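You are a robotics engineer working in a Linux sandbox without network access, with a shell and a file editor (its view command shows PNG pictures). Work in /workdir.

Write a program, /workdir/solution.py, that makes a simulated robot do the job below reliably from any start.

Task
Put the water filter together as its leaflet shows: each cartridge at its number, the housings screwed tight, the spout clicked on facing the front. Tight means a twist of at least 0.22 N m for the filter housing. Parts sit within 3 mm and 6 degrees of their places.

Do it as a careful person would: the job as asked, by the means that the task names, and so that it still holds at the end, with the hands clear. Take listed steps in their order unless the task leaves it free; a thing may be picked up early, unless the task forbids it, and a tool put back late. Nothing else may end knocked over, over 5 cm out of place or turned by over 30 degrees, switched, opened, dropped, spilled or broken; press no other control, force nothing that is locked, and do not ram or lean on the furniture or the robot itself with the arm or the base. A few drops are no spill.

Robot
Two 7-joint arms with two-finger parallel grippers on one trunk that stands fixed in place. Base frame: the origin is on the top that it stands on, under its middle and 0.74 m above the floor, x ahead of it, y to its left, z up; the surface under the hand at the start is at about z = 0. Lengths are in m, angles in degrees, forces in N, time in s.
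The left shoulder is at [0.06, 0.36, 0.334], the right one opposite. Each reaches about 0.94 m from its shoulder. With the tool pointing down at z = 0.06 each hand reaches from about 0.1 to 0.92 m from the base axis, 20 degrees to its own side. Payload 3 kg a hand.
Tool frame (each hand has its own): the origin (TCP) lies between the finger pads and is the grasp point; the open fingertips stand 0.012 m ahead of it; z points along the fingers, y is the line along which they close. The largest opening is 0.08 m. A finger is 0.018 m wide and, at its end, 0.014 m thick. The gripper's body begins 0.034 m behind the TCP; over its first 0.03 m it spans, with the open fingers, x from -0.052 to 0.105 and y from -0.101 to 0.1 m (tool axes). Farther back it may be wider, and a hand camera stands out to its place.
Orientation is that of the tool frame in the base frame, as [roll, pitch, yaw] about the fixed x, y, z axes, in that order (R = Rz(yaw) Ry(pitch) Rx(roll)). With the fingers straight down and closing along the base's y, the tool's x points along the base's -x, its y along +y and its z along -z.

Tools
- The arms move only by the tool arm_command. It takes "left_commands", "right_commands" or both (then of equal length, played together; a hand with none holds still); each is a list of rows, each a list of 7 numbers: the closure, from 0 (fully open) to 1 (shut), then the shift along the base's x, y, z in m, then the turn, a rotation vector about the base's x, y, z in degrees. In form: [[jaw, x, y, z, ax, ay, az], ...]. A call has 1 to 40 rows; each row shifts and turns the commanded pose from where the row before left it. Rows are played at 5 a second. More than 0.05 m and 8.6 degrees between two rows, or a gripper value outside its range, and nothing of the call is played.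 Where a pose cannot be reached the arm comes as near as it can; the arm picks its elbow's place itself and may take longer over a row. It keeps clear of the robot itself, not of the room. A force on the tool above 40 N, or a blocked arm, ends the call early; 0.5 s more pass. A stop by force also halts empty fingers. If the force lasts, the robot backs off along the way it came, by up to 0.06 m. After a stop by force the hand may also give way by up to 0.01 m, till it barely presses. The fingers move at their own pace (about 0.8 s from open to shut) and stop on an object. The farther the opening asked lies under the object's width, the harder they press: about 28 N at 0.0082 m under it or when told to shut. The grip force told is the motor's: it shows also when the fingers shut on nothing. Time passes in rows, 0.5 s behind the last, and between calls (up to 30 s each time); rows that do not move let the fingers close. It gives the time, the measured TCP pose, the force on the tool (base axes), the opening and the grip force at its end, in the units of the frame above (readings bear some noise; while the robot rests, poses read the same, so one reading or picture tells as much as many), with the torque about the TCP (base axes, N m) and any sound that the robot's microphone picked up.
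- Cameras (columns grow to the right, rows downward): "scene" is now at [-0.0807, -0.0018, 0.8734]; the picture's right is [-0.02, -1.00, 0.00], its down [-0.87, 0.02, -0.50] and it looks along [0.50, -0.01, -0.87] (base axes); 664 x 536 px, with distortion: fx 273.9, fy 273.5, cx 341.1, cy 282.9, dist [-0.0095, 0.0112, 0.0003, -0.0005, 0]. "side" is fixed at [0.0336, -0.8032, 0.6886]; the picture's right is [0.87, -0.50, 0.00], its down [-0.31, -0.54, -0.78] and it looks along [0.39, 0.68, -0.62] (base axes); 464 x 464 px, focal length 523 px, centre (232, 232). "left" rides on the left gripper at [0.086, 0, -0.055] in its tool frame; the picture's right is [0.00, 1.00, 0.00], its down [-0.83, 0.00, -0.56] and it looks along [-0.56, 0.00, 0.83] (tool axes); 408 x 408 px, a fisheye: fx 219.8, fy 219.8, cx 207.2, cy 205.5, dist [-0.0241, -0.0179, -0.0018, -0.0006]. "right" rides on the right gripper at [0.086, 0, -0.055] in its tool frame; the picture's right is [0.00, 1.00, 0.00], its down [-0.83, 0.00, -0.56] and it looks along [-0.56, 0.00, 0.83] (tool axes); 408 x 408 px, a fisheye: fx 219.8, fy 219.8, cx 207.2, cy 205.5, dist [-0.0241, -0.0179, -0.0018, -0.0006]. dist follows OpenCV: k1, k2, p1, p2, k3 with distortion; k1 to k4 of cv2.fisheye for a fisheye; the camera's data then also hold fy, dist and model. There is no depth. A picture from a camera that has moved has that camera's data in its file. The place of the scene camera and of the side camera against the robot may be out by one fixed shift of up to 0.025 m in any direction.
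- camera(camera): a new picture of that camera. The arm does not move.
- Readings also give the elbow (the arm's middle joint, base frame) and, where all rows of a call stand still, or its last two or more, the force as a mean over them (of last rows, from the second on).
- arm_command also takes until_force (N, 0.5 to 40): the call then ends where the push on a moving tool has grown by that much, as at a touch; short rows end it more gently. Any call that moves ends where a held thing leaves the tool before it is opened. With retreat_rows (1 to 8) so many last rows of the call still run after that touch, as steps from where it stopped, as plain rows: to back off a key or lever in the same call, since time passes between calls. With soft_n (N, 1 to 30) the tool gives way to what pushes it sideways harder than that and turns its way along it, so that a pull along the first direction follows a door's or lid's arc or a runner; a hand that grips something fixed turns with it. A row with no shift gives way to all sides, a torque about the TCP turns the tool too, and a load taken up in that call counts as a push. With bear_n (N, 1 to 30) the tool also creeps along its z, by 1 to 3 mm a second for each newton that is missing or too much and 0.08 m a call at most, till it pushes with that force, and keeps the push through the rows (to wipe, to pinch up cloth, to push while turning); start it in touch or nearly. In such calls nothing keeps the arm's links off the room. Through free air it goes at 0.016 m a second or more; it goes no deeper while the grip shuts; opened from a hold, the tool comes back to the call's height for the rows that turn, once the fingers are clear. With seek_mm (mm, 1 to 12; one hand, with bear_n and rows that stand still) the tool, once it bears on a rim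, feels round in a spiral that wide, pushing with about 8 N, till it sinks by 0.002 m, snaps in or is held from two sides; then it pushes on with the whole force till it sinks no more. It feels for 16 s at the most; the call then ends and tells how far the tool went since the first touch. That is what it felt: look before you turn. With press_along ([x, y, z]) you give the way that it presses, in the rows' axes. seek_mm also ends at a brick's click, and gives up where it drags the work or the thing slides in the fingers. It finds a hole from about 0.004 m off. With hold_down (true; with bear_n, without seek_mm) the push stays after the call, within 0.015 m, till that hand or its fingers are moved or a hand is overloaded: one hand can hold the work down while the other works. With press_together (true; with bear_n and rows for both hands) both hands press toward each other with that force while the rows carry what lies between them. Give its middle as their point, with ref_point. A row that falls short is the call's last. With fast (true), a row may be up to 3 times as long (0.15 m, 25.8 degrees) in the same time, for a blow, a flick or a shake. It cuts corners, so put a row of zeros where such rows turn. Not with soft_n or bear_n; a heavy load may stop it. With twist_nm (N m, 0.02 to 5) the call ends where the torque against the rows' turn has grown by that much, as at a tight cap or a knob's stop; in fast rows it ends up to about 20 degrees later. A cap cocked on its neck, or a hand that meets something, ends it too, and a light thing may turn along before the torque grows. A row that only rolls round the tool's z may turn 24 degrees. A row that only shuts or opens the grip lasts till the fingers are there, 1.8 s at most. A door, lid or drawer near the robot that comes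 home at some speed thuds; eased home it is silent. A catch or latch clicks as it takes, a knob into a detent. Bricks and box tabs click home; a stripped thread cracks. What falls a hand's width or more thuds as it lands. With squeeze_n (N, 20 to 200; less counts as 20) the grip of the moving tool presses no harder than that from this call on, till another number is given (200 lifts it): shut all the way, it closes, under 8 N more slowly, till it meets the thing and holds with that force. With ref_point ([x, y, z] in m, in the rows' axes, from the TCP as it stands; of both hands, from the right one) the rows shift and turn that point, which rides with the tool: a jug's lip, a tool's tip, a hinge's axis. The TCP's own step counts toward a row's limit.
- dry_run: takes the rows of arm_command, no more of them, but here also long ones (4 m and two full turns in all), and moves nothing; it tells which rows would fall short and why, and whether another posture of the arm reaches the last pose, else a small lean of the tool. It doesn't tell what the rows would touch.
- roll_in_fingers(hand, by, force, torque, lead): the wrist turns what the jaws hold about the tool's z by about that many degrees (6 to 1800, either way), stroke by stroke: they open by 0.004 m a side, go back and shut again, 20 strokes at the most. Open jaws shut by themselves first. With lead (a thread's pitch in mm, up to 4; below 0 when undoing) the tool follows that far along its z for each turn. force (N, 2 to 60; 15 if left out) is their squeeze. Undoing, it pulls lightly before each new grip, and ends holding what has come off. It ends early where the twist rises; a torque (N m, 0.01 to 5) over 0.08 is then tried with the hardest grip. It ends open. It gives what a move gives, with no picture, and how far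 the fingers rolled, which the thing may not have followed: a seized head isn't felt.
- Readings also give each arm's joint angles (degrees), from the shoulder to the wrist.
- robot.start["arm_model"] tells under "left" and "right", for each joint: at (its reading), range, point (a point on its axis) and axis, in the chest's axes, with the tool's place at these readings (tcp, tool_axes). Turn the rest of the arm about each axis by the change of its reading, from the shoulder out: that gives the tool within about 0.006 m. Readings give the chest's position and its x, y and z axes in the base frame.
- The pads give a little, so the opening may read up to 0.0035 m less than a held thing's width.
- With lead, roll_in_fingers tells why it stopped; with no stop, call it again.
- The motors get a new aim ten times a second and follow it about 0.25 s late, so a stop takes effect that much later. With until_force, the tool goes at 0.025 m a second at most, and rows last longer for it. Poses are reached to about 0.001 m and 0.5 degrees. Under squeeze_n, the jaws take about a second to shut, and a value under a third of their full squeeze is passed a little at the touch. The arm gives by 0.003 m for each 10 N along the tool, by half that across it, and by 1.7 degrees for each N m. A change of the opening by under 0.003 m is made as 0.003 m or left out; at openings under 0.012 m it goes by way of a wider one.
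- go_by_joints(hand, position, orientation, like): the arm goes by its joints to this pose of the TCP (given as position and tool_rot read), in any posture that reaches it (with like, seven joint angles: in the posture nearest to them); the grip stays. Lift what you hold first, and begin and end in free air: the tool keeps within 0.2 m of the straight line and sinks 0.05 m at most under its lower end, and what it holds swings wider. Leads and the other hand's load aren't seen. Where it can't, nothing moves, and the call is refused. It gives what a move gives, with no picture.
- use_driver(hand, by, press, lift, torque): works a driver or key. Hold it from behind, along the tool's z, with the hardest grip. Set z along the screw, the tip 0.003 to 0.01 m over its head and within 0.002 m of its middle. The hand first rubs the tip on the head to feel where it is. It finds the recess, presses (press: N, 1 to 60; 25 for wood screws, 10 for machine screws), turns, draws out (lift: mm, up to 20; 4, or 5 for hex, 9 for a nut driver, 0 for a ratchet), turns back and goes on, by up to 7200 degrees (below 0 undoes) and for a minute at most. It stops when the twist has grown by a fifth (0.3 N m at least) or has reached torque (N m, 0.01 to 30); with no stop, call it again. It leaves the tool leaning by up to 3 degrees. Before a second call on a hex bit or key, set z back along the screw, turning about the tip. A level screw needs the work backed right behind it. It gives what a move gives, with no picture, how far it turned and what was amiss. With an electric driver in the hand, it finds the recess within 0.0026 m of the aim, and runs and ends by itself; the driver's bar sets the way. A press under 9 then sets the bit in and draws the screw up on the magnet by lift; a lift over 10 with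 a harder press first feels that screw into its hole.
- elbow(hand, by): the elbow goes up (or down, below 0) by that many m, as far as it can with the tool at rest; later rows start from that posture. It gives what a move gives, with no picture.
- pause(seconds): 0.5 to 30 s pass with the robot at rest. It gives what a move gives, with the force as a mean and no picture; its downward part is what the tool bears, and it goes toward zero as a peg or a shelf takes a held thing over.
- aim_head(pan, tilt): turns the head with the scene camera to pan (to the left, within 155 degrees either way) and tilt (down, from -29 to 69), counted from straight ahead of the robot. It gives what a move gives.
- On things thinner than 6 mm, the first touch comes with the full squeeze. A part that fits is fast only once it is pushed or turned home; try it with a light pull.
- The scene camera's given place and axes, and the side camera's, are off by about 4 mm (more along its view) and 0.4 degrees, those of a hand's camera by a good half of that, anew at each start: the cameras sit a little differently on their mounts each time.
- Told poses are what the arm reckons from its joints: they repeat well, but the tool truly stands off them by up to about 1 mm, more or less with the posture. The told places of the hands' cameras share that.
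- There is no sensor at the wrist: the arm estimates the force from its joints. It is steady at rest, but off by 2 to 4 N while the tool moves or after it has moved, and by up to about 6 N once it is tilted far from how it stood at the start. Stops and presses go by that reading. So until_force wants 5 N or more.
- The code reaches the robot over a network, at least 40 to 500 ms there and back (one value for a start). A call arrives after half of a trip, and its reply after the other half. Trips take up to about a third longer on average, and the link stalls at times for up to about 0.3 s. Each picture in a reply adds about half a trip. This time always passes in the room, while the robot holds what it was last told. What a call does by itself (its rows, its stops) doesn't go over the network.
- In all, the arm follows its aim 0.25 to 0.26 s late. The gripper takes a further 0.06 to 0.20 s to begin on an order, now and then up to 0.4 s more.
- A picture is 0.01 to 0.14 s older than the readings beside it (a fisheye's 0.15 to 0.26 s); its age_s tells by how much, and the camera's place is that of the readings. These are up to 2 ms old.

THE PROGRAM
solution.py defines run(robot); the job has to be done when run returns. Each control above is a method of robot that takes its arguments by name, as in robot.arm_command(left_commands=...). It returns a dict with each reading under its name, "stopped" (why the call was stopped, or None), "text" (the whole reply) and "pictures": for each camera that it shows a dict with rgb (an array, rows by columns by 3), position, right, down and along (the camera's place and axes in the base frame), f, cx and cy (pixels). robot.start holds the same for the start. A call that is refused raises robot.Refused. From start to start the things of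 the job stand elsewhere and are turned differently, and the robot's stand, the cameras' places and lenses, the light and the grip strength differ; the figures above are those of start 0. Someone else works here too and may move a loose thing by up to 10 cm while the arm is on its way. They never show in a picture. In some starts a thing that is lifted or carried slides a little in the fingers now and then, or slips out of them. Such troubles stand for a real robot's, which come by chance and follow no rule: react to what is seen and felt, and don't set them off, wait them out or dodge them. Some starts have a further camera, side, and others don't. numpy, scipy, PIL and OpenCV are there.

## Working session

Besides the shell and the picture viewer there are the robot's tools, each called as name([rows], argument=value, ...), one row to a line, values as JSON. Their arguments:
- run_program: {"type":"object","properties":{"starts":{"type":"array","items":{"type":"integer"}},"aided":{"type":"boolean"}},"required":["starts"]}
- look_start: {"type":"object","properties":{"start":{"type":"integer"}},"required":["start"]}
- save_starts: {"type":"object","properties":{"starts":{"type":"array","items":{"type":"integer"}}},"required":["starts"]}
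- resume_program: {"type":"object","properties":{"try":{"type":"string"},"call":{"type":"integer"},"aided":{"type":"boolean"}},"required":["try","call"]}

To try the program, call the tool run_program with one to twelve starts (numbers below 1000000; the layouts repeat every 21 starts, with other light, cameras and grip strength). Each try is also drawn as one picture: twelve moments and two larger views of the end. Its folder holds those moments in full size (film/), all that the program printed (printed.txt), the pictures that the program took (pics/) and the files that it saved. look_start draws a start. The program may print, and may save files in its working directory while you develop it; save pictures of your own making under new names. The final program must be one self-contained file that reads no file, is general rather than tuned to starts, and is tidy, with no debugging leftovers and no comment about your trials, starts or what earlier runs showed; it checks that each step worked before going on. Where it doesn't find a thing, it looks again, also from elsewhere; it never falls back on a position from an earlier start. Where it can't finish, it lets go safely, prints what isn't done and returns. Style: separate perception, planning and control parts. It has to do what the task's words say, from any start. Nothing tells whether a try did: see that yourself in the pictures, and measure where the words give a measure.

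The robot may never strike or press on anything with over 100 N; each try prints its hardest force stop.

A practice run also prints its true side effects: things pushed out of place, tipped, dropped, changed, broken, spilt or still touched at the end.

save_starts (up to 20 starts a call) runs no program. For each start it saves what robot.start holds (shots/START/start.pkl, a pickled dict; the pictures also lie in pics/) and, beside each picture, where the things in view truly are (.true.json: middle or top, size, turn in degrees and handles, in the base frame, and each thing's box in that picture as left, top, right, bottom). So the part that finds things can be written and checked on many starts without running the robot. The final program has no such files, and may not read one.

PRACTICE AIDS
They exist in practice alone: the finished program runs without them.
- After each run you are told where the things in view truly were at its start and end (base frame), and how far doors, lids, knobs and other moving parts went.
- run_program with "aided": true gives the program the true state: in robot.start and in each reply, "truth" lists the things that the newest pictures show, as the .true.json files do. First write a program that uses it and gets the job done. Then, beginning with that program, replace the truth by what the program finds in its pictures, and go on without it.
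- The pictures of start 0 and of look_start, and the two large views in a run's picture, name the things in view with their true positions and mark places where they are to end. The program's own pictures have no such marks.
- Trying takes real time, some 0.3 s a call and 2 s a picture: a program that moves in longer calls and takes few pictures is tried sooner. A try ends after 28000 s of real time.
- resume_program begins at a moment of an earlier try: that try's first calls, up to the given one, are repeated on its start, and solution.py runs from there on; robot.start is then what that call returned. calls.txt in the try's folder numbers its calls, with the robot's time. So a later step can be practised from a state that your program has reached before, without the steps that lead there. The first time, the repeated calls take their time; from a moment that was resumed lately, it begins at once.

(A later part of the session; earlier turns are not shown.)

```bash
cd /workdir; cat src/c_robot.py; cat src/e_planning.py
```

```text
# ======================================================================================
# Model of the robot
# ======================================================================================

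def row_of_balls(start, end, radius, count):
    return np.c_[np.linspace(start, end, count), np.full(count, radius)]


HAND_BALLS = np.vstack(
    [row_of_balls((x, -0.09, -0.045), (x, 0.09, -0.045), 0.012, 11) for x in (-0.011, 0.011)]
    + [row_of_balls((0, -0.076, -0.075), (0, 0.076, -0.075), 0.029, 7),
       row_of_balls((0, -0.06, -0.125), (0, 0.06, -0.125), 0.028, 2),
       row_of_balls((0.04, 0, -0.088), (0.075, 0, -0.075), 0.014, 3),
       row_of_balls((0.095, 0, -0.061), (0.095, 0, -0.061), 0.02, 1)]
    + [row_of_balls((-0.041, y, -0.054), (-0.041, y, -0.074), 0.013, 2) for y in (-0.008, 0.008)])
COARSE_HAND = np.vstack([row_of_balls((0, -0.076, -0.06), (0, 0.076, -0.06), 0.028, 5),
                         row_of_balls((0, -0.07, -0.105), (0, 0.07, -0.105), 0.03, 2),
                         [(-0.036, 0, -0.062, 0.022), (0.055, 0, -0.083, 0.018), (0.095, 0, -0.061, 0.02)]])
FINGER_BALLS = np.array([(x, y, z, 0.005) for x in (-0.0045, 0.0045)
                         for y, z in ((0.005, 0.007), (0.0115, 0.007), (0.005, -0.002), (0.014, -0.003),
                                      (0.007, -0.011), (0.019, -0.012), (0.025, -0.021), (0.014, -0.022))])
PEDESTAL = np.vstack([ring_of(12) * 0.073, ring_of(12) * 0.06 + 0.14 * Z, grid((-0.15,), (-0.05, 0.05), 0.09)]
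                     + [grid((x,), (-y, y), z) for x, y in ((0.008, 0.094), (-0.008, 0.095), (-0.15, 0.07))
                        for z in (0, 0.014)])
POST = [Drum(0.049, 0, 0.06), Drum(0.03, 0, 0.09), Block((-0.11, -0.025, 0.086), (0.073, 0.025, 0.108)),
        Rod((0, 0, 0.1), (-0.1, 0, 0.85), 0.018), Rod((-0.1, 0, 0.8), (-0.1, 0, 0.9), 0.09)]

STAND_BALLS = np.vstack([row_of_balls((0, 0, 0.02), (0, 0, 0.14), 0.075, 3), row_of_balls((-0.08, 0, 0.04), (-0.08, 0, 0.04), 0.09, 1)]
                        + [row_of_balls((0, y, 0.005), (-0.06, y, 0.005), 0.028, 3) for y in (-0.075, 0.075)])
POST_BALLS = np.vstack([row_of_balls((0, 0, 0.01), (0, 0, 0.05), 0.058, 2), row_of_balls((-0.1, 0, 0.1), (0.06, 0, 0.1), 0.035, 6),
                        row_of_balls((0, 0, 0.1), (-0.06, 0, 0.55), 0.025, 15)])


def finger_balls(gap):
    one = FINGER_BALLS + (0, gap / 2, 0, 0)
    return np.vstack([one, one * (1, -1, 1, 1)])


class Arm:
    """Kinematics of one arm, and its body as a set of balls."""

    def __init__(self, hand, start):
        model = start["arm_model"][hand]
        chest = frame(start["chest position"], np.transpose(start["chest axes"]))
        self.axis = unit(np.array(model["axis"]) @ chest[:3, :3].T)
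        self.point = carry(chest, np.array(model["point"]))
        self.at = np.array(model["at"])
        self.low, self.high = np.transpose(model["range"])
        self.tool = chest @ frame(model["tcp"], Rotation.from_matrix(np.transpose(model["tool_axes"])).as_matrix())
        self.roll_sense = np.sign(self.axis[6] @ self.tool[:3, 2])
        self.skew = np.cross(np.eye(3), self.axis[:, None])
        self.shoulder = self.point[1]
        self.pedestal = Hull(PEDESTAL + self.shoulder * (1, 1, 0))
        self.link_of_ball, self.balls = self._body()

    def _body(self):
        shoulder, elbow, wrist, side = self.point[1], self.point[3], self.point[4], self.axis
        upper = unit(self.point[2] - shoulder)
        fore = side[4] * np.sign(side[4] @ (wrist - elbow))
        tcp, along = self.tool[:3, 3], self.tool[:3, 2]
        body = [(0, shoulder - 0.075 * side[1], 0.056), (0, shoulder - 0.03 * side[1], 0.06),
                (0, shoulder - 0.06 * Z - 0.04 * side[1], 0.058), (0, shoulder - 0.12 * Z, 0.06),
                (0, shoulder - 0.17 * Z, 0.06),
                (1, shoulder + 0.03 * side[1], 0.058), (1, shoulder + 0.075 * side[1], 0.056),
                (1, shoulder + 0.06 * upper + 0.04 * side[1], 0.058), (1, shoulder + 0.12 * upper, 0.058),
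                (1, shoulder + 0.17 * upper, 0.058),
                (2, shoulder + 0.22 * upper, 0.06), (2, shoulder + 0.26 * upper, 0.055),
                (2, elbow + 0.02 * side[3], 0.055), (2, elbow + 0.06 * side[3], 0.053),
                (3, elbow - 0.02 * side[3], 0.055), (3, elbow - 0.06 * side[3], 0.053),
                (3, wrist - 0.33 * fore, 0.055), (3, wrist - 0.28 * fore, 0.057),
                (4, wrist - 0.22 * fore, 0.056), (4, wrist - 0.18 * fore + 0.04 * side[5], 0.046),
                (4, wrist - 0.125 * fore + 0.068 * side[5], 0.042), (4, wrist - 0.065 * fore + 0.078 * side[5], 0.044),
                (4, wrist + 0.03 * side[5], 0.052), (4, wrist + 0.08 * side[5], 0.05),
                (5, wrist - 0.008 * side[5], 0.052), (5, tcp - 0.245 * along, 0.047), (5, tcp - 0.2 * along, 0.047),
                (6, tcp - 0.165 * along, 0.046), (6, tcp - 0.135 * along, 0.046)]
        return np.array([b[0] for b in body]), np.array([[*b[1], b[2]] for b in body])

    def links(self, joints):
        angle = np.radians(np.atleast_2d(joints) - self.at)[..., None, None]
        rotation = np.eye(3) + np.sin(angle) * self.skew + (1 - np.cos(angle)) * (self.skew @ self.skew)
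        links = np.zeros(rotation.shape[:2] + (4, 4))
        links[..., :3, :3], links[..., 3, 3] = rotation, 1
        links[..., :3, 3] = self.point - (rotation @ self.point[..., None])[..., 0]
        for joint in range(1, 7):
            links[:, joint] = links[:, joint - 1] @ links[:, joint]
        return links

    def tool_poses(self, joints):
        return self.links(joints)[:, 6] @ self.tool

    def placed_balls(self, joints, tool_balls):
        """Middles (postures x balls x 3) and radii of the arm's balls, followed by those that ride on the tool."""
        links = self.links(joints)
        placed = [carry(links[:, link], self.balls[self.link_of_ball == link, :3]) for link in range(7)]
        placed.append(carry(links[:, 6] @ self.tool, tool_balls[:, :3]))
        return np.concatenate(placed, axis=1), np.r_[self.balls[:, 3], tool_balls[:, 3]]

    def solve(self, goals, joints, rounds=30, margin=5.0):
        """Postures that reach the goals by the least joint motion from the given ones, and which of them do."""
        solutions = np.array(np.atleast_2d(joints), float)
        goals = np.broadcast_to(goals, (len(solutions), 4, 4))
        low, high = self.low + margin, self.high - margin
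        open_cases, misses = np.arange(len(solutions)), np.zeros(len(solutions))
        for _ in range(rounds):
            joints = solutions[open_cases]
            links = self.links(joints)
            tool = links[:, 6] @ self.tool
            twist = rotation_vectors(goals[open_cases, :3, :3] @ tool[:, :3, :3].transpose(0, 2, 1))
            error = np.c_[goals[open_cases, :3, 3] - tool[:, :3, 3], 0.3 * twist]
            misses[open_cases] = size = np.linalg.norm(error, axis=1)
            axes = (links[..., :3, :3] @ self.axis[..., None])[..., 0]
            points = (links[..., :3, :3] @ self.point[..., None])[..., 0] + links[..., :3, 3]
            jacobian = np.concatenate([np.cross(axes, tool[:, None, :3, 3] - points), 0.3 * axes], -1)
            pull = (jacobian @ error[..., None])[..., 0]
            jacobian *= ~((joints <= low) & (pull < 0) | (joints >= high) & (pull > 0))[..., None]
            normal = jacobian.transpose(0, 2, 1) @ jacobian + (1e-5 + 0.05 * size ** 2)[:, None, None] * np.eye(6)
            change = np.degrees(jacobian @ np.linalg.solve(normal, error[..., None]))[..., 0]
            change *= np.minimum(1, 25 / (np.abs(change).max(1, keepdims=True) + 1e-9))
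            solutions[open_cases] = np.clip(joints + change, low, high)
            open_cases = open_cases[size > 3e-4]
            if not len(open_cases):
                break
        return solutions, misses < 1e-3


# ======================================================================================
# Planning
# ======================================================================================

CLUTTER_TOP = 0.115
CORNER_FROM_BASE, NEAREST_CORNER = (0.46, -0.85), (0.72, -0.72)
LIFT = 0.15
CARRYING_HEIGHT = 0.17
SHOVE_LENGTH = 0.06
PAD_TIP, PAD_HALF_WIDTH, FINGER_THICKNESS = 0.012, 0.009, 0.014
STEEPEST, LEAST_GAP = -0.33, 0.002
CAUTIONS = (1.0, 0.7, 0.45)
UPRIGHT, LYING, INVERTED = 0, 90, 180
# Where the hand cannot get low enough, these parts may be let go on their side tipped by so much; they settle by themselves.
SETTLING_TIPS = {SPOUT: (0,), CAP: (9, -9)}
SPINS = [turn(Z, yaw) for yaw in range(0, 360, 15)]
JOINT_WEIGHTS = np.array([1.0, 1.0, 1.0, 1.0, 0.8, 0.6, 0.35])
READY = np.array([10.0, -20.0, 0.0, 125.0, 0.0, 75.0, -45.0])


def grip_width(kind):
    return {RING: 2 * RING_WALL, SPOUT: 0.022}.get(kind, 2 * kind.radius)


def grip_opening(kind):
    return grip_width(kind) + 2 * {RING: 0.0045, SPOUT: 0.008}.get(kind, 0.009)


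class Grip:
    """A way to hold a part: the tool's pose in the part's frame, and a cost."""

    def __init__(self, kind, tool, cost=0.0):
        self.kind, self.tool, self.cost = kind, tool, cost
        self.hand_balls = np.vstack([HAND_BALLS, finger_balls(grip_opening(kind))])
        self.load_balls = load_balls(Thing(kind, inverse(tool)))

    @property
    def spares_tube(self):
        """Whether the hand gets into this grip on the spout, and shuts, without touching the tube."""
        way = self.hand_balls[:, :3] - np.linspace(0, 0.06, 9)[:, None, None] * Z
        shut = finger_balls(grip_width(SPOUT))
        return ((nearest_surface(SPOUT.solids, carry(self.tool, way)) - self.hand_balls[:, 3]).min() > 0.002
                and (nearest_surface(SPOUT.solids[2:], carry(self.tool, shut[:, :3])) - shut[:, 3]).min() > 0.0025)


def grip_across(kind, height, yaw, tilt, depth=0.003, cost=0.0):
    """The pads meet the part's axis at that height, `depth` ahead of the TCP."""
    return Grip(kind, shift(0, 0, height) @ pointing_down(yaw, tilt) @ shift(0, 0, -depth), cost)


def pad_drop(tilt, depth):
    """How far the lowest corner of a tilted pad lies under the point of contact."""
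    return (PAD_TIP - depth) * np.cos(np.radians(tilt)) + PAD_HALF_WIDTH * abs(np.sin(np.radians(tilt)))


@functools.cache
def upright_grips(kind):
    """Grips on a standing part; those of a round part may be spun about its axis."""
    tilts = (0, 15, -15, 28, -28, 38, -38, 48, -48)
    if kind is RING:
        depth = PAD_TIP - RING_WALL + 0.0005
        return [Grip(RING, shift(0, side * RING_RADIUS, 0.0005 + pad_drop(tilt, depth)) @ pointing_down(0, tilt)
                     @ shift(np.sign(tilt) * 0.005, 0, -depth), 12 * abs(tilt))
                for tilt in (0, 12, -12, 24, -24, 36, -36) for side in (1, -1)]
    if kind is CAP:
        return [grip_across(CAP, 0.0025 + pad_drop(tilt, 0.0065), 0, tilt, 0.0065, 4 * abs(tilt)) for tilt in tilts]
    if kind is SPOUT:
        slants = (0.047, 0), (0.047, 25), (0.047, -25), (0.04, 25), (0.04, 40), (0.047, -40), (0.03, 45), (0.03, -45)
        out_of_sight = {yaw: 500 * (abs(yaw) > 90) for yaw in range(-180, 180, 15)}
        grips = [grip_across(SPOUT, height, yaw, tilt, 0.005, 2 * abs(tilt) + 2 * abs(yaw % 180 - 90) + cost)
                 for height, tilt in slants for yaw, cost in out_of_sight.items()]
        return [grip for grip in grips if grip.spares_tube]
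    return [grip_across(kind, kind.height - 0.016, 0, tilt, cost=4 * abs(tilt)) for tilt in tilts]


def lying_grips(part):
    """Grips across a part that lies on its side, clear of what it lies on. The slanted ones serve to stand it up."""
    kind, upward = part.kind, heading(part.pose[2, :2])
    depth = {SPOUT: 0.0075, CAP: 0.0065}.get(kind, 0.003)

    def height(tilt):
        if kind is CAP:
            return 0.0025 + pad_drop(tilt, depth)
        if kind is SPOUT:
            return 0.03 if tilt < 60 else 0.034
        return kind.height - 0.018 if tilt < 70 else 0.55 * kind.height

    costs = {tilt: 3 * abs(tilt - 45) for tilt in (45, 35, 28, 55, 66)} | {90: 0, 75: 60, 108: 60, 125: 120}
    grips = [grip_across(kind, height(tilt), upward + yaw + roll, side * tilt, depth, cost + 8 * abs(roll))
             for tilt, cost in costs.items() for yaw, side in ((0, 1), (180, -1)) for roll in (0, 9, -9, 18, -18)]
    tips = np.array(rectangle(0, 0, PAD_TIP, 2 * PAD_HALF_WIDTH, grip_opening(kind) + 2 * FINGER_THICKNESS))
    return [grip for grip in grips
            if carry(part.pose @ grip.tool, tips)[:, 2].min() > part.floor + 0.0005 and (kind is not SPOUT or grip.spares_tube)]


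def grips_on(part):
    if part.lean > 135:
        return [Grip(part.kind, part.kind.inverted @ grip.tool, grip.cost) for grip in upright_grips(part.kind)]
    return upright_grips(part.kind) if part.lean < 45 else lying_grips(part)


def table_gap(tool):
    """How far the gripper's body stays above the table, less a reserve."""
    return (carry(tool, HAND_BALLS[:, :3])[:, 2] - HAND_BALLS[:, 3]).min() - 0.003


def is_usable(tool, play=0.0):
    """Whether the hand can work in that pose, also if it comes out tilted by so much more."""
    return all(each[2, 2] < STEEPEST and table_gap(each) > LEAST_GAP for each in (tool @ turn(Y, tilt) for tilt in {play, -play}))


def resting_poses(grip, lean, play=0.0):
    """Poses over the origin in which a part can be stood up, laid down or stood on its head from that grip."""
    kind = grip.kind
    as_held = kind.lying @ turn(Z, -heading(grip.tool[:2, 2]))
    stances = {UPRIGHT: [np.eye(4)], LYING: LYING_SPOUTS if kind is SPOUT else [as_held], INVERTED: [kind.inverted]}[lean]
    if lean == LYING and not any(is_usable(stance @ grip.tool, play) for stance in stances):
        tipped = [turn(Y, tip) @ as_held for tip in SETTLING_TIPS.get(kind, ())]
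        stances = [shift(0, 0, -Thing(kind, stance).floor) @ stance for stance in tipped]
    return [spin @ stance for stance in stances if is_usable(stance @ grip.tool, play) for spin in SPINS]


def grips_to_rest(part, lean):
    """The grips on a part from which it can be put down with that lean, even if it turns a little in the fingers."""
    return [grip for grip in grips_on(part) if resting_poses(grip, lean, play=3.0)]


class Reach:
    """A tool pose at work with the straight ways in and out, and once planned the arm and its posture to start from."""

    def __init__(self, tool, way_in, way_out, hand_balls, cost=0.0, grip=None, part=None, target=None):
        self.tool, self.way_in, self.way_out, self.hand_balls, self.cost = tool, way_in, way_out, hand_balls, cost
        self.grip, self.part, self.target = grip, part, target
        self.hand = self.joints = None


def back_way(tool, rise):
    """The way back along the fingers that rises by so much."""
    return tool[:3, 2] * rise / tool[2, 2]


def spun(pose, kind):
    return [pose @ spin for spin in SPINS] if kind.symmetric else [pose]


def pick_reaches(part, grips):
    poses = [part.pose] if 45 < part.lean < 135 else spun(part.pose, part.kind)
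< truncated lines 273-415 >
...   gaps = np.minimum(gaps, gaps_along(np.linspace(0.1, 0.8, 6), lambda reach: reach.grip.load_balls) + 0.005)
        return np.minimum(gaps, [table_gap(reach.tool) for reach in reaches])

    def follow(self, joints, tools, ways, balls):
        """Postures at the ends of straight ways from the tool poses, and the least slack on each."""
        slack, links = np.full(len(joints), np.inf), len(self.arm.balls)
        for share in (0, 0.2, 0.45, 0.7, 1):
            goals = tools.copy()
            goals[:, :3, 3] += share * ways
            joints, reached = self.arm.solve(goals, joints, rounds=8, margin=-9)
            middles, radii = self.arm.placed_balls(joints, balls)
            limits = np.minimum(joints - self.arm.low, self.arm.high - joints).min(1)
            slack = np.min([slack, self.robot_slack(middles, radii), (limits - 3) * 0.003, np.where(reached, 1, -1),
                            self.room_gap(middles[:, :links], radii[:links]) - 0.015], axis=0)
        return joints, slack

    def workable(self, reaches, guesses=5, wanted=8):
        """The cheapest of the reaches that the arm can make, each with its posture, best first."""
        gaps = self.hand_gaps(reaches) if reaches else np.zeros(0)
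        clear = np.flatnonzero(gaps >= LEAST_GAP)
        if not len(clear):
            return []
        index = np.repeat(clear, guesses + 2)
        starts = self.random.uniform(self.arm.low, self.arm.high, (len(clear), guesses + 2, 7))
        starts[:, :, 1:4] = (0, 0, 130) + 0.6 * (starts[:, :, 1:4] - (0, 0, 90))
        starts[:, 0], starts[:, 1, :6] = self.now, READY[:6]
        tools, ways_in, ways_out, costs = (np.array([getattr(reaches[i], name) for i in index])
                                           for name in ("tool", "way_in", "way_out", "cost"))
        halfway = tools.copy()
        halfway[:, :3, 3] += ways_in / 2
        joints, reached = self.arm.solve(halfway, starts.reshape(-1, 7))
        costs = costs + 0.5 * effort(self.now, joints) + effort(READY, joints) + 12000 * np.maximum(0, 0.014 - gaps[index])
        order = [k for k in np.argsort(costs) if reached[k]]
        balls, options = np.vstack([COARSE_HAND, reaches[0].hand_balls[len(HAND_BALLS)::2]]), []
        while order and len(options) < wanted:
            batch, order = order[:5 * wanted + 10], order[5 * wanted + 10:]
            entry, slack_in = self.follow(joints[batch], tools[batch], ways_in[batch], balls)
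            _, slack_out = self.follow(joints[batch], tools[batch], ways_out[batch], balls)
            for k, slack, posture in zip(batch, np.minimum(slack_in, slack_out), entry):
                if slack > 0:
                    option = copy.copy(reaches[index[k]])
                    option.hand, option.joints = self.hand, posture
                    option.cost = costs[k] + 3000 * max(0, 0.02 - slack)
                    options.append(option)
        return sorted(options, key=lambda option: option.cost)

    def free_roll(self, reach):
        """How far the last joint alone can turn the tool clockwise at the end of a reach, less a reserve."""
        arm = self.arm
        joints = arm.solve(reach.tool, reach.joints)[0] + np.outer(np.arange(0, 320, 10), arm.roll_sense * np.eye(7)[6])
        slack = self.robot_slack(*arm.placed_balls(joints, COARSE_HAND))
        in_range = (joints[:, 6] > arm.low[6] + 5) & (joints[:, 6] < arm.high[6] - 5)
        return 10 * np.argmin(np.r_[(slack > 0) & in_range, False]) - 45


def fits(kind, seat):
    return seat is not None and seat.kind is kind


def by_preference(plans):
    """Plans paired with degrees of caution: a longer way round is better than the closest squeeze."""
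    return [*itertools.product(plans, CAUTIONS[:-1]), *itertools.product(plans, CAUTIONS[-1:])]


def cheapest(reaches):
    return min(filter(None, reaches), key=lambda reach: reach.cost, default=None)


class Planner:
    """Chooses the part, the arm, the grip and the posture for each move. The arm that is not in use is parked."""

    def __init__(self, scene, hands):
        self.scene, self.hands, self.failed, self.barred, self.seatings = scene, hands, [], [], {}
        self.arms = {name: hand.arm for name, hand in hands.items()}
        self.parking = {name: arm.solve(lookout(name, 0.42), READY)[0][0] for name, arm in self.arms.items()}

    def workspace(self, hand, caution, ignored=()):
        things = [thing for thing in self.scene.things() if thing not in ignored]
        return Workspace(hand, self.arms, {**self.parking, hand: self.hands[hand].joints}, things, caution)

    def route(self, hand, goal):
        postures = {name: each.joints for name, each in self.hands.items()}
        load = self.hands[hand].load
        balls = np.vstack([finger_balls(self.hands[hand].gap)] + ([load_balls(load)] if load else []))
        for caution in CAUTIONS:
            route = Workspace(hand, self.arms, postures, self.scene.things(), caution).route(goal, balls)
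            if route:
                return route
        raise Barred(f"there is no clear way for the {hand} arm")

    def best(self, hand, reaches, caution, ignored=()):
        """The cheapest of the reaches that can be made. Those like one that has failed cost more or are left out."""
        def like(reach, others):
            return [other for other in others if other.hand == hand and length(reach.tool[:3, 3] - other.tool[:3, 3]) < 0.03]

        reaches = [copy.copy(reach) for reach in reaches if not like(reach, self.barred)]
        for reach in reaches:
            for failed in like(reach, self.failed):
                reach.cost += 300 * ramp(length(step_between(reach.tool, failed.tool)[3:]), 60, 10)
        return cheapest(self.workspace(hand, caution, ignored).workable(reaches))

    def best_of_both(self, reaches):
        found = (cheapest(self.best(hand, reaches, caution) for hand in HANDS) for caution in CAUTIONS)
        return next(filter(None, found), None)

    def out_of_the_way(self, part):
        """A part and the rest under it do not count as obstacles to picking it up."""
        return [part] + [thing for thing in self.scene.fixtures if thing.kind is REST and part.rests_on(thing)]

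    def is_clear(self, reach):
        ignored = self.out_of_the_way(reach.part) if reach.part else ()
        return self.workspace(reach.hand, 1.0, ignored).hand_gaps([reach])[0] > 0

    def seat_targets(self, seat):
        return spun(shift(0, 0, seat.entry + 0.004 if seat.kind is RING else 0) @ self.scene.place_of(seat), seat.kind)

    def seating(self, hand, grip, seat, caution):
        key = hand, grip.tool.tobytes(), caution
        if key not in self.seatings:
            self.seatings[key] = self.best(hand, place_reaches(grip, self.seat_targets(seat)), caution)
        return self.seatings[key]

    def picking(self, hand, part, grips, caution, ignored=()):
        return self.best(hand, pick_reaches(part, grips), caution, self.out_of_the_way(part) + list(ignored))

    def direct_pick(self, part, seat, caution, ignored=()):
        """The best way to pick a part up in a grip in which it can be seated."""
        picks = []
        for hand in HANDS:
            grips = [copy.copy(grip) for grip in grips_on(part) if self.seating(hand, grip, seat, caution)]
            for grip in grips:
                grip.cost += self.seating(hand, grip, seat, caution).cost
            picks.append(self.picking(hand, part, grips, caution, ignored))
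        return cheapest(picks)

    def room_at(self, spots, part):
        """How far spots are from all but a part, and from where the arms cannot work."""
        return np.min([nearest_surface(self.scene.things(but=part) + POST, spots),
                       nearest_surface([arm.pedestal for arm in self.arms.values()], spots) - 0.08], axis=0)

    def spot_costs(self, spots, part):
        return 0.15 * length(spots - self.scene.base.middle) - np.minimum(self.room_at(spots, part), 0.12)

    def free_spots(self, part):
        """Roomy places for a part on the table near the base, best first."""
        spots, chosen = grid(np.arange(0.16, 0.6, 0.02), np.arange(-0.5, 0.51, 0.02), 0.01), []
        spots = spots[self.room_at(spots, part) > 0.07]
        for spot in spots[np.argsort(self.spot_costs(spots, part))] * (1, 1, 0):
            if len(chosen) < 6 and all(length(spot - other) > 0.08 for other in chosen):
                chosen.append(spot)
        return chosen

    def leads_on(self, part, seat, caution, ignored):
        """Whether a part that rests there could be seated, or at least turned nearer to upright."""
        lean = LYING if part.lean > 135 else UPRIGHT
        picks = (self.picking(hand, part, grips_to_rest(part, lean), caution, ignored) for hand in HANDS if part.lean > 45)
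        return (any(pick and self.staging(pick.hand, pick.grip, None, caution, lean, part) for pick in picks)
                or bool(self.direct_pick(part, seat, caution, ignored)))

    def staging(self, hand, grip, seat, caution, lean, part=None):
        """A way to put a part down on a free spot; the one for the seat has to be of use there."""
        for spot in self.free_spots(part):
            reaches = place_reaches(grip, [shift(spot) @ pose for pose in resting_poses(grip, lean)])
            for _ in range(1 if lean != LYING and grip.kind.symmetric else 4):
                reach = self.best(hand, reaches, caution, [part])
                if not reach:
                    break
                if not fits(grip.kind, seat) or self.leads_on(Thing(grip.kind, reach.target), seat, caution, [part]):
                    return reach
                reaches = [other for other in reaches if length(step_between(other.target, reach.target)[3:]) > 40]
        return None

    def staged_pick(self, part, seat, caution, lean=UPRIGHT):
        """The best way to pick a part up in a grip in which it can be put down elsewhere."""
        grips = {hand: grips_to_rest(part, lean) for hand in HANDS}
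        for _ in range(8):
            pick = cheapest(self.picking(hand, part, grips[hand], caution) for hand in HANDS)
            if not pick or self.staging(pick.hand, pick.grip, seat, caution, lean, part):
                return pick
            grips[pick.hand].remove(pick.grip)
        return None

    def relaid_pick(self, part, seat, caution):
        """The same for a part that cannot be stood up from where it is, and is laid down another way first."""
        return self.staged_pick(part, seat, caution, LYING) if part.lean > 45 else None

    def clearing_pick(self, part, seat, caution):
        """The best way to pick up a neighbour that keeps the hands from a part, alone or with others."""
        def free(*others):
            return (self.leads_on(part, seat, caution, others)
                    or any(self.picking(hand, part, grips_to_rest(part, LYING), caution, others) for hand in HANDS) and part.lean > 45)

        neighbours = sorted((other for other in self.scene.loose if other is not part),
                            key=lambda other: length(other.middle - part.middle))[:3]
        if free() or not free(*neighbours):
            return None
        picks = (plan(other, seat, caution) for other in [*filter(free, neighbours), *neighbours]
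                 for plan in (self.staged_pick, self.relaid_pick))
        return next(filter(None, picks), None)

    def shove_cost(self, part, way):
        """The less, the more room the hands would have once a part is shoved that way; None if something is in its path."""
        others, skin = self.scene.things(but=part) + POST, carry(part.pose, part.kind.skin)
        path = skin + np.outer((0.1, 0.2, 0.4, 0.7, 1), way)[:, None]
        if nearest_surface(others, path).min() < min(nearest_surface(others, skin).min(), 0.003) - 0.003:
            return None
        moved = Thing(part.kind, shift(way) @ part.pose)
        picks = pick_reaches(moved, grips_on(moved))
        gap = self.workspace(HANDS[0], 1.0, [part]).hand_gaps(picks).max() if picks else 0.0
        return 8000 * (self.spot_costs(moved.middle[None], part)[0] + 0.12) + 40000 * max(0.008 - gap, 0)

    def shoving(self, part):
        """The best way to shove a part a little way towards more room."""
        costs, reaches = {}, []
        for reach in shoving_reaches(part):
            way = tuple(reach.way_out.round(4))
            costs[way] = costs[way] if way in costs else self.shove_cost(part, reach.way_out)
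            if costs[way] is not None:
                reach.cost += costs[way]
                reaches.append(reach)
        return cheapest(self.best(hand, reaches, CAUTIONS[-1], [part]) for hand in HANDS)

    def next_pick(self, seat):
        """The best way to get a part for a seat, or at least to get at it; one that lies on the base has to be the one."""
        parts, self.seatings = [part for part in self.scene.loose if part.kind is seat.kind], {}
        parts = [part for part in parts if part.floor > DECK - 0.005] or parts
        for plan, caution in by_preference((self.direct_pick, self.staged_pick, self.relaid_pick, self.clearing_pick)):
            pick = cheapest(plan(part, seat, caution) for part in parts)
            if pick:
                return pick
        reach = cheapest(map(self.shoving, parts))
        if not reach:
            raise Lost(f"no {seat.kind.name} is within reach")
        return reach

    def next_place(self, hand, seat):
        """The way to seat what a hand holds, with True, or else to put it down on the table, with False."""
        load, self.seatings = self.hands[hand].load, {}
        grip = Grip(load.kind, inverse(load.pose))
        for goal, caution in by_preference(["seated"] * fits(load.kind, seat) + [UPRIGHT, LYING, INVERTED]):
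            if goal == "seated":
                reach = self.seating(hand, grip, seat, caution)
            else:
                reach = self.staging(hand, grip, seat, caution, goal)
            if reach:
                return reach, goal == "seated"
        raise Setback(f"there is no place for the {load.kind.name}")

    def screwing(self, point, opening):
        """An upright reach for a point, from which the wrist has the longest clockwise stroke, and that stroke."""
        tools = [(shift(point) @ spin @ pointing_down(0), 0) for spin in SPINS[::2]]
        for caution in CAUTIONS:
            found = []
            for hand in HANDS:
                space = self.workspace(hand, caution)
                for reach in space.workable(bare_reaches(tools, opening, 0.09), wanted=30):
                    stroke = space.free_roll(reach)
                    reach.cost += 300 * sum(failed.hand == hand for failed in self.failed[-2:])
                    found += [(reach.cost + 1e5 / stroke, reach, stroke)] if stroke > 50 else []
            if found:
                return min(found, key=lambda option: option[0])[1:]
        raise Setback("no hand can turn the housing")
```

```bash
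cd /workdir; sed -n 140,295p src/e_planning.py
```

```text
def spun(pose, kind):
    return [pose @ spin for spin in SPINS] if kind.symmetric else [pose]


def pick_reaches(part, grips):
    poses = [part.pose] if 45 < part.lean < 135 else spun(part.pose, part.kind)
    tools = [(grip, pose @ grip.tool) for grip, pose in itertools.product(grips, poses)]
    return [Reach(tool, back_way(tool, LIFT), back_way(tool, LIFT), grip.hand_balls, grip.cost, grip, part)
            for grip, tool in tools if is_usable(tool)]


def place_reaches(grip, targets):
    """Ways to set the held part straight down at one of the target poses."""
    tools = [(target, target @ grip.tool) for target in targets]
    return [Reach(tool, (CARRYING_HEIGHT - target[2, 3]) * Z, back_way(tool, max(0.07, LIFT + PAD_TIP - tool[2, 3])),
                  grip.hand_balls, grip=grip, target=target) for target, tool in tools if is_usable(tool)]


def bare_reaches(tools, opening, rise):
    """Ways for the empty hand straight down to one of the tool poses."""
    return [Reach(tool, rise * Z, rise * Z, np.vstack([HAND_BALLS, finger_balls(opening)]), cost) for tool, cost in tools]


def shoving_reaches(part):
    """Ways for the shut fingertips to come down beside a part, or behind it on the deck, and to shove it along."""
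    balls, reaches, backs = np.vstack([HAND_BALLS, finger_balls(0.0)]), [], np.arange(0.12, 0, -0.002)
    levels = max(part.floor + 0.004, part.middle[2] - 0.012), DECK + 0.004
    choices = itertools.product((0, 90, 180, 270), (0, 0.33, -0.33), levels, (0, 90, 180, 270), (0, 12, -12, 25, -25))
    for side, off_middle, level, yaw, tilt in choices:
        course = heading(part.pose[:2, 2]) + side
        ahead, across = turn(Z, course)[:3, :2].T
        aim = part.middle + across * off_middle * (part.kind.height if side % 180 else part.kind.radius)
        tool = shift(*aim[:2], level + pad_drop(tilt, 0)) @ pointing_down(course + yaw, tilt)
        gaps = part.distance(carry(tool, balls[:, :3]) - backs[:, None, None] * ahead) - balls[:, 3]
        first = np.argmax(gaps.min(1) < 0.004)
        if first and gaps[first, :len(HAND_BALLS)].min() > 0.008:
            reaches += [Reach(shift(-backs[first - 1] * ahead) @ tool, LIFT * Z, SHOVE_LENGTH * turn(Z, course + slant)[:3, 0],
                              balls, 4 * abs(tilt) + 2 * abs(slant) + 200 * abs(off_middle), part=part) for slant in (0, 30, -30)]
    return reaches


def lookout(hand, side, turn_count=0):
    """A tool pose high above the table from which the hand's camera sees much of it; each turn has other ones."""
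    x, yaw, tilt = ((0.46, 0, 22), (0.36, 25, 5), (0.52, -20, 30), (0.4, 0, 10))[turn_count % 4]
    sign = 1 if hand == "left" else -1
    return shift(x, sign * side, 0.36) @ pointing_down(sign * yaw, tilt)


def base_lookouts(base, arm):
    """Tool poses close above the base from which the camera sees it from three sides."""
    ahead = heading(base.middle - arm.shoulder)
    return [base.pose @ shift(*at, 0.18) @ pointing_down(ahead + yaw) for at, yaw in zip(NECKS, (45, -25, -95))]


def close_lookouts(point):
    """For each of three sides, tool poses from which the camera has a close, slanted view of the table under a point."""
    return [[shift(*point[:2], 0.22) @ pointing_down(side + yaw) @ shift(0.04, 0, 0) for yaw in (-30, 0, 30)]
            for side in (-120, 0, 120)]


def effort(start, end):
    return length((end - start) * JOINT_WEIGHTS)


class Workspace:
    """What one arm has to keep clear of while the other stands still, and the ways through it."""

    def __init__(self, hand, arms, postures, things, caution=1.0):
        other = HANDS[hand == "left"]
        self.hand, self.arm, self.now, self.things, self.caution = hand, arms[hand], postures[hand], things, caution
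        self.pedestals = [self.arm.pedestal, arms[other].pedestal]
        middles, self.other_radii = arms[other].placed_balls(postures[other], COARSE_HAND)
        self.other_middles = middles[0]
        self.corner = things[0].pose[:2, 3] + CORNER_FROM_BASE if things else NEAREST_CORNER
        self.random = np.random.default_rng(0)

    def room_gap(self, middles, radii):
        """The least distance from the things, and from the foot of the head's post, for each set of balls."""
        gaps = np.full(middles.shape[:2], 0.06)
        low = middles[..., 2] - radii < 0.33
        if low.any():
            gaps[low] = nearest_surface(self.things + POST, middles[low]) - np.broadcast_to(radii, low.shape)[low]
        return gaps.min(1)

    def robot_slack(self, middles, radii):
        """By how much each posture keeps the distances that the robot wants from itself."""
        def between(first, second, second_radii):
            squares = length(first)[..., None] ** 2 + length(second)[..., None, :] ** 2 \
                - 2 * first @ np.swapaxes(second, -1, -2)
            return (np.sqrt(np.maximum(squares, 0)) - second_radii).min(-1)

        links = len(self.arm.balls)
        outer, hand = slice(21, None), slice(links, None)
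        walls = np.minimum(self.corner[0] - middles[:, 10:, 0], middles[:, 10:, 1] - self.corner[1])
        slack = [nearest_surface(self.pedestals, middles[:, 10:]) - radii[10:] - 0.043 * self.caution,
                 nearest_surface(POST, middles[:, 10:]) - radii[10:] - 0.025 * self.caution + 0.008,
                 between(middles[:, 10:], self.other_middles, self.other_radii) - radii[10:] - 0.05 - 0.035 * self.caution,
                 between(middles[:, outer], middles[:, :10], radii[:10]) - radii[outer] - 0.005,
                 between(middles[:, hand], middles[:, :21], radii[:21]) - radii[hand] - 0.025 * self.caution,
                 middles[:, 5:25, 2] - radii[5:25] - 0.06,
                 walls - radii[10:] - 0.02 * self.caution]
        return np.concatenate(slack, axis=1).min(1)

    def travel_slack(self, joints, tool_balls):
        middles, radii = self.arm.placed_balls(joints, np.vstack([COARSE_HAND, tool_balls]))
        height = (middles[:, 5:, 2] - radii[5:]).min(1) - CLUTTER_TOP
        return np.c_[self.robot_slack(middles, radii), self.room_gap(middles, radii) - 0.02, height]

    def straight(self, start, goal, tool_balls, least):
        joints = np.linspace(start, goal, int(np.abs(goal - start).max() / 2) + 2)
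        return all((self.travel_slack(part, tool_balls) >= least).all() for part in (joints[::5], joints))

    def route(self, goal, tool_balls):
        """Postures to pass through, by straight moves of the joints, from the present one to the goal."""
        least = np.minimum(0, self.travel_slack([self.now, goal], tool_balls).min(0) - 0.003)

        def leg(start, end):
            if self.straight(start, end, tool_balls, least):
                return [end]
            spread = np.linspace(4, 35, 150)[:, None] / JOINT_WEIGHTS * self.random.normal(size=(150, 7))
            vias = start + self.random.uniform(0.15, 0.85, (150, 1)) * (end - start) + spread
            vias = np.clip(vias, self.arm.low + 8, self.arm.high - 8)
            vias = vias[(self.travel_slack(vias, tool_balls) > (0.005, 0.005, 0.04)).all(1)]
            for via in sorted(vias, key=lambda via: effort(start, via) + effort(via, end))[:25]:
                if self.straight(start, via, tool_balls, least) and self.straight(via, end, tool_balls, least):
                    return [via, end]
            return None

        direct = leg(self.now, goal)
        if direct:
            return direct
        for middle in (READY, (READY + goal) / 2, (READY + self.now) / 2):
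            first, second = leg(self.now, middle), leg(middle, goal)
            if first and second:
                return first + second
        return None

    def hand_gaps(self, reaches):
        """The least distance from everything, on the way out of each reach, of the open hand and of what it picks up."""
        def gaps_along(shares, balls_of):
            middles = np.concatenate([carry(reach.tool, balls_of(reach)[:, :3]) + np.outer(shares, reach.way_out)[:, None]
                                      for reach in reaches])
            return self.room_gap(middles, balls_of(reaches[0])[:, 3]).reshape(len(reaches), -1).min(1)

        part = reaches[0].part
        first = 0.02 if part and part.kind is RING and reaches[0].grip else 0
        gaps = gaps_along((first, 0.08, 0.16, 0.3, 0.5, 0.75, 1), lambda reach: reach.hand_balls)
        if part and reaches[0].grip:
            gaps = np.minimum(gaps, gaps_along(np.linspace(0.1, 0.8, 6), lambda reach: reach.grip.load_balls) + 0.005)
        return np.minimum(gaps, [table_gap(reach.tool) for reach in reaches])

    def follow(self, joints, tools, ways, balls):
        """Postures at the ends of straight ways from the tool poses, and the least slack on each."""
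        slack, links = np.full(len(joints), np.inf), len(self.arm.balls)
```

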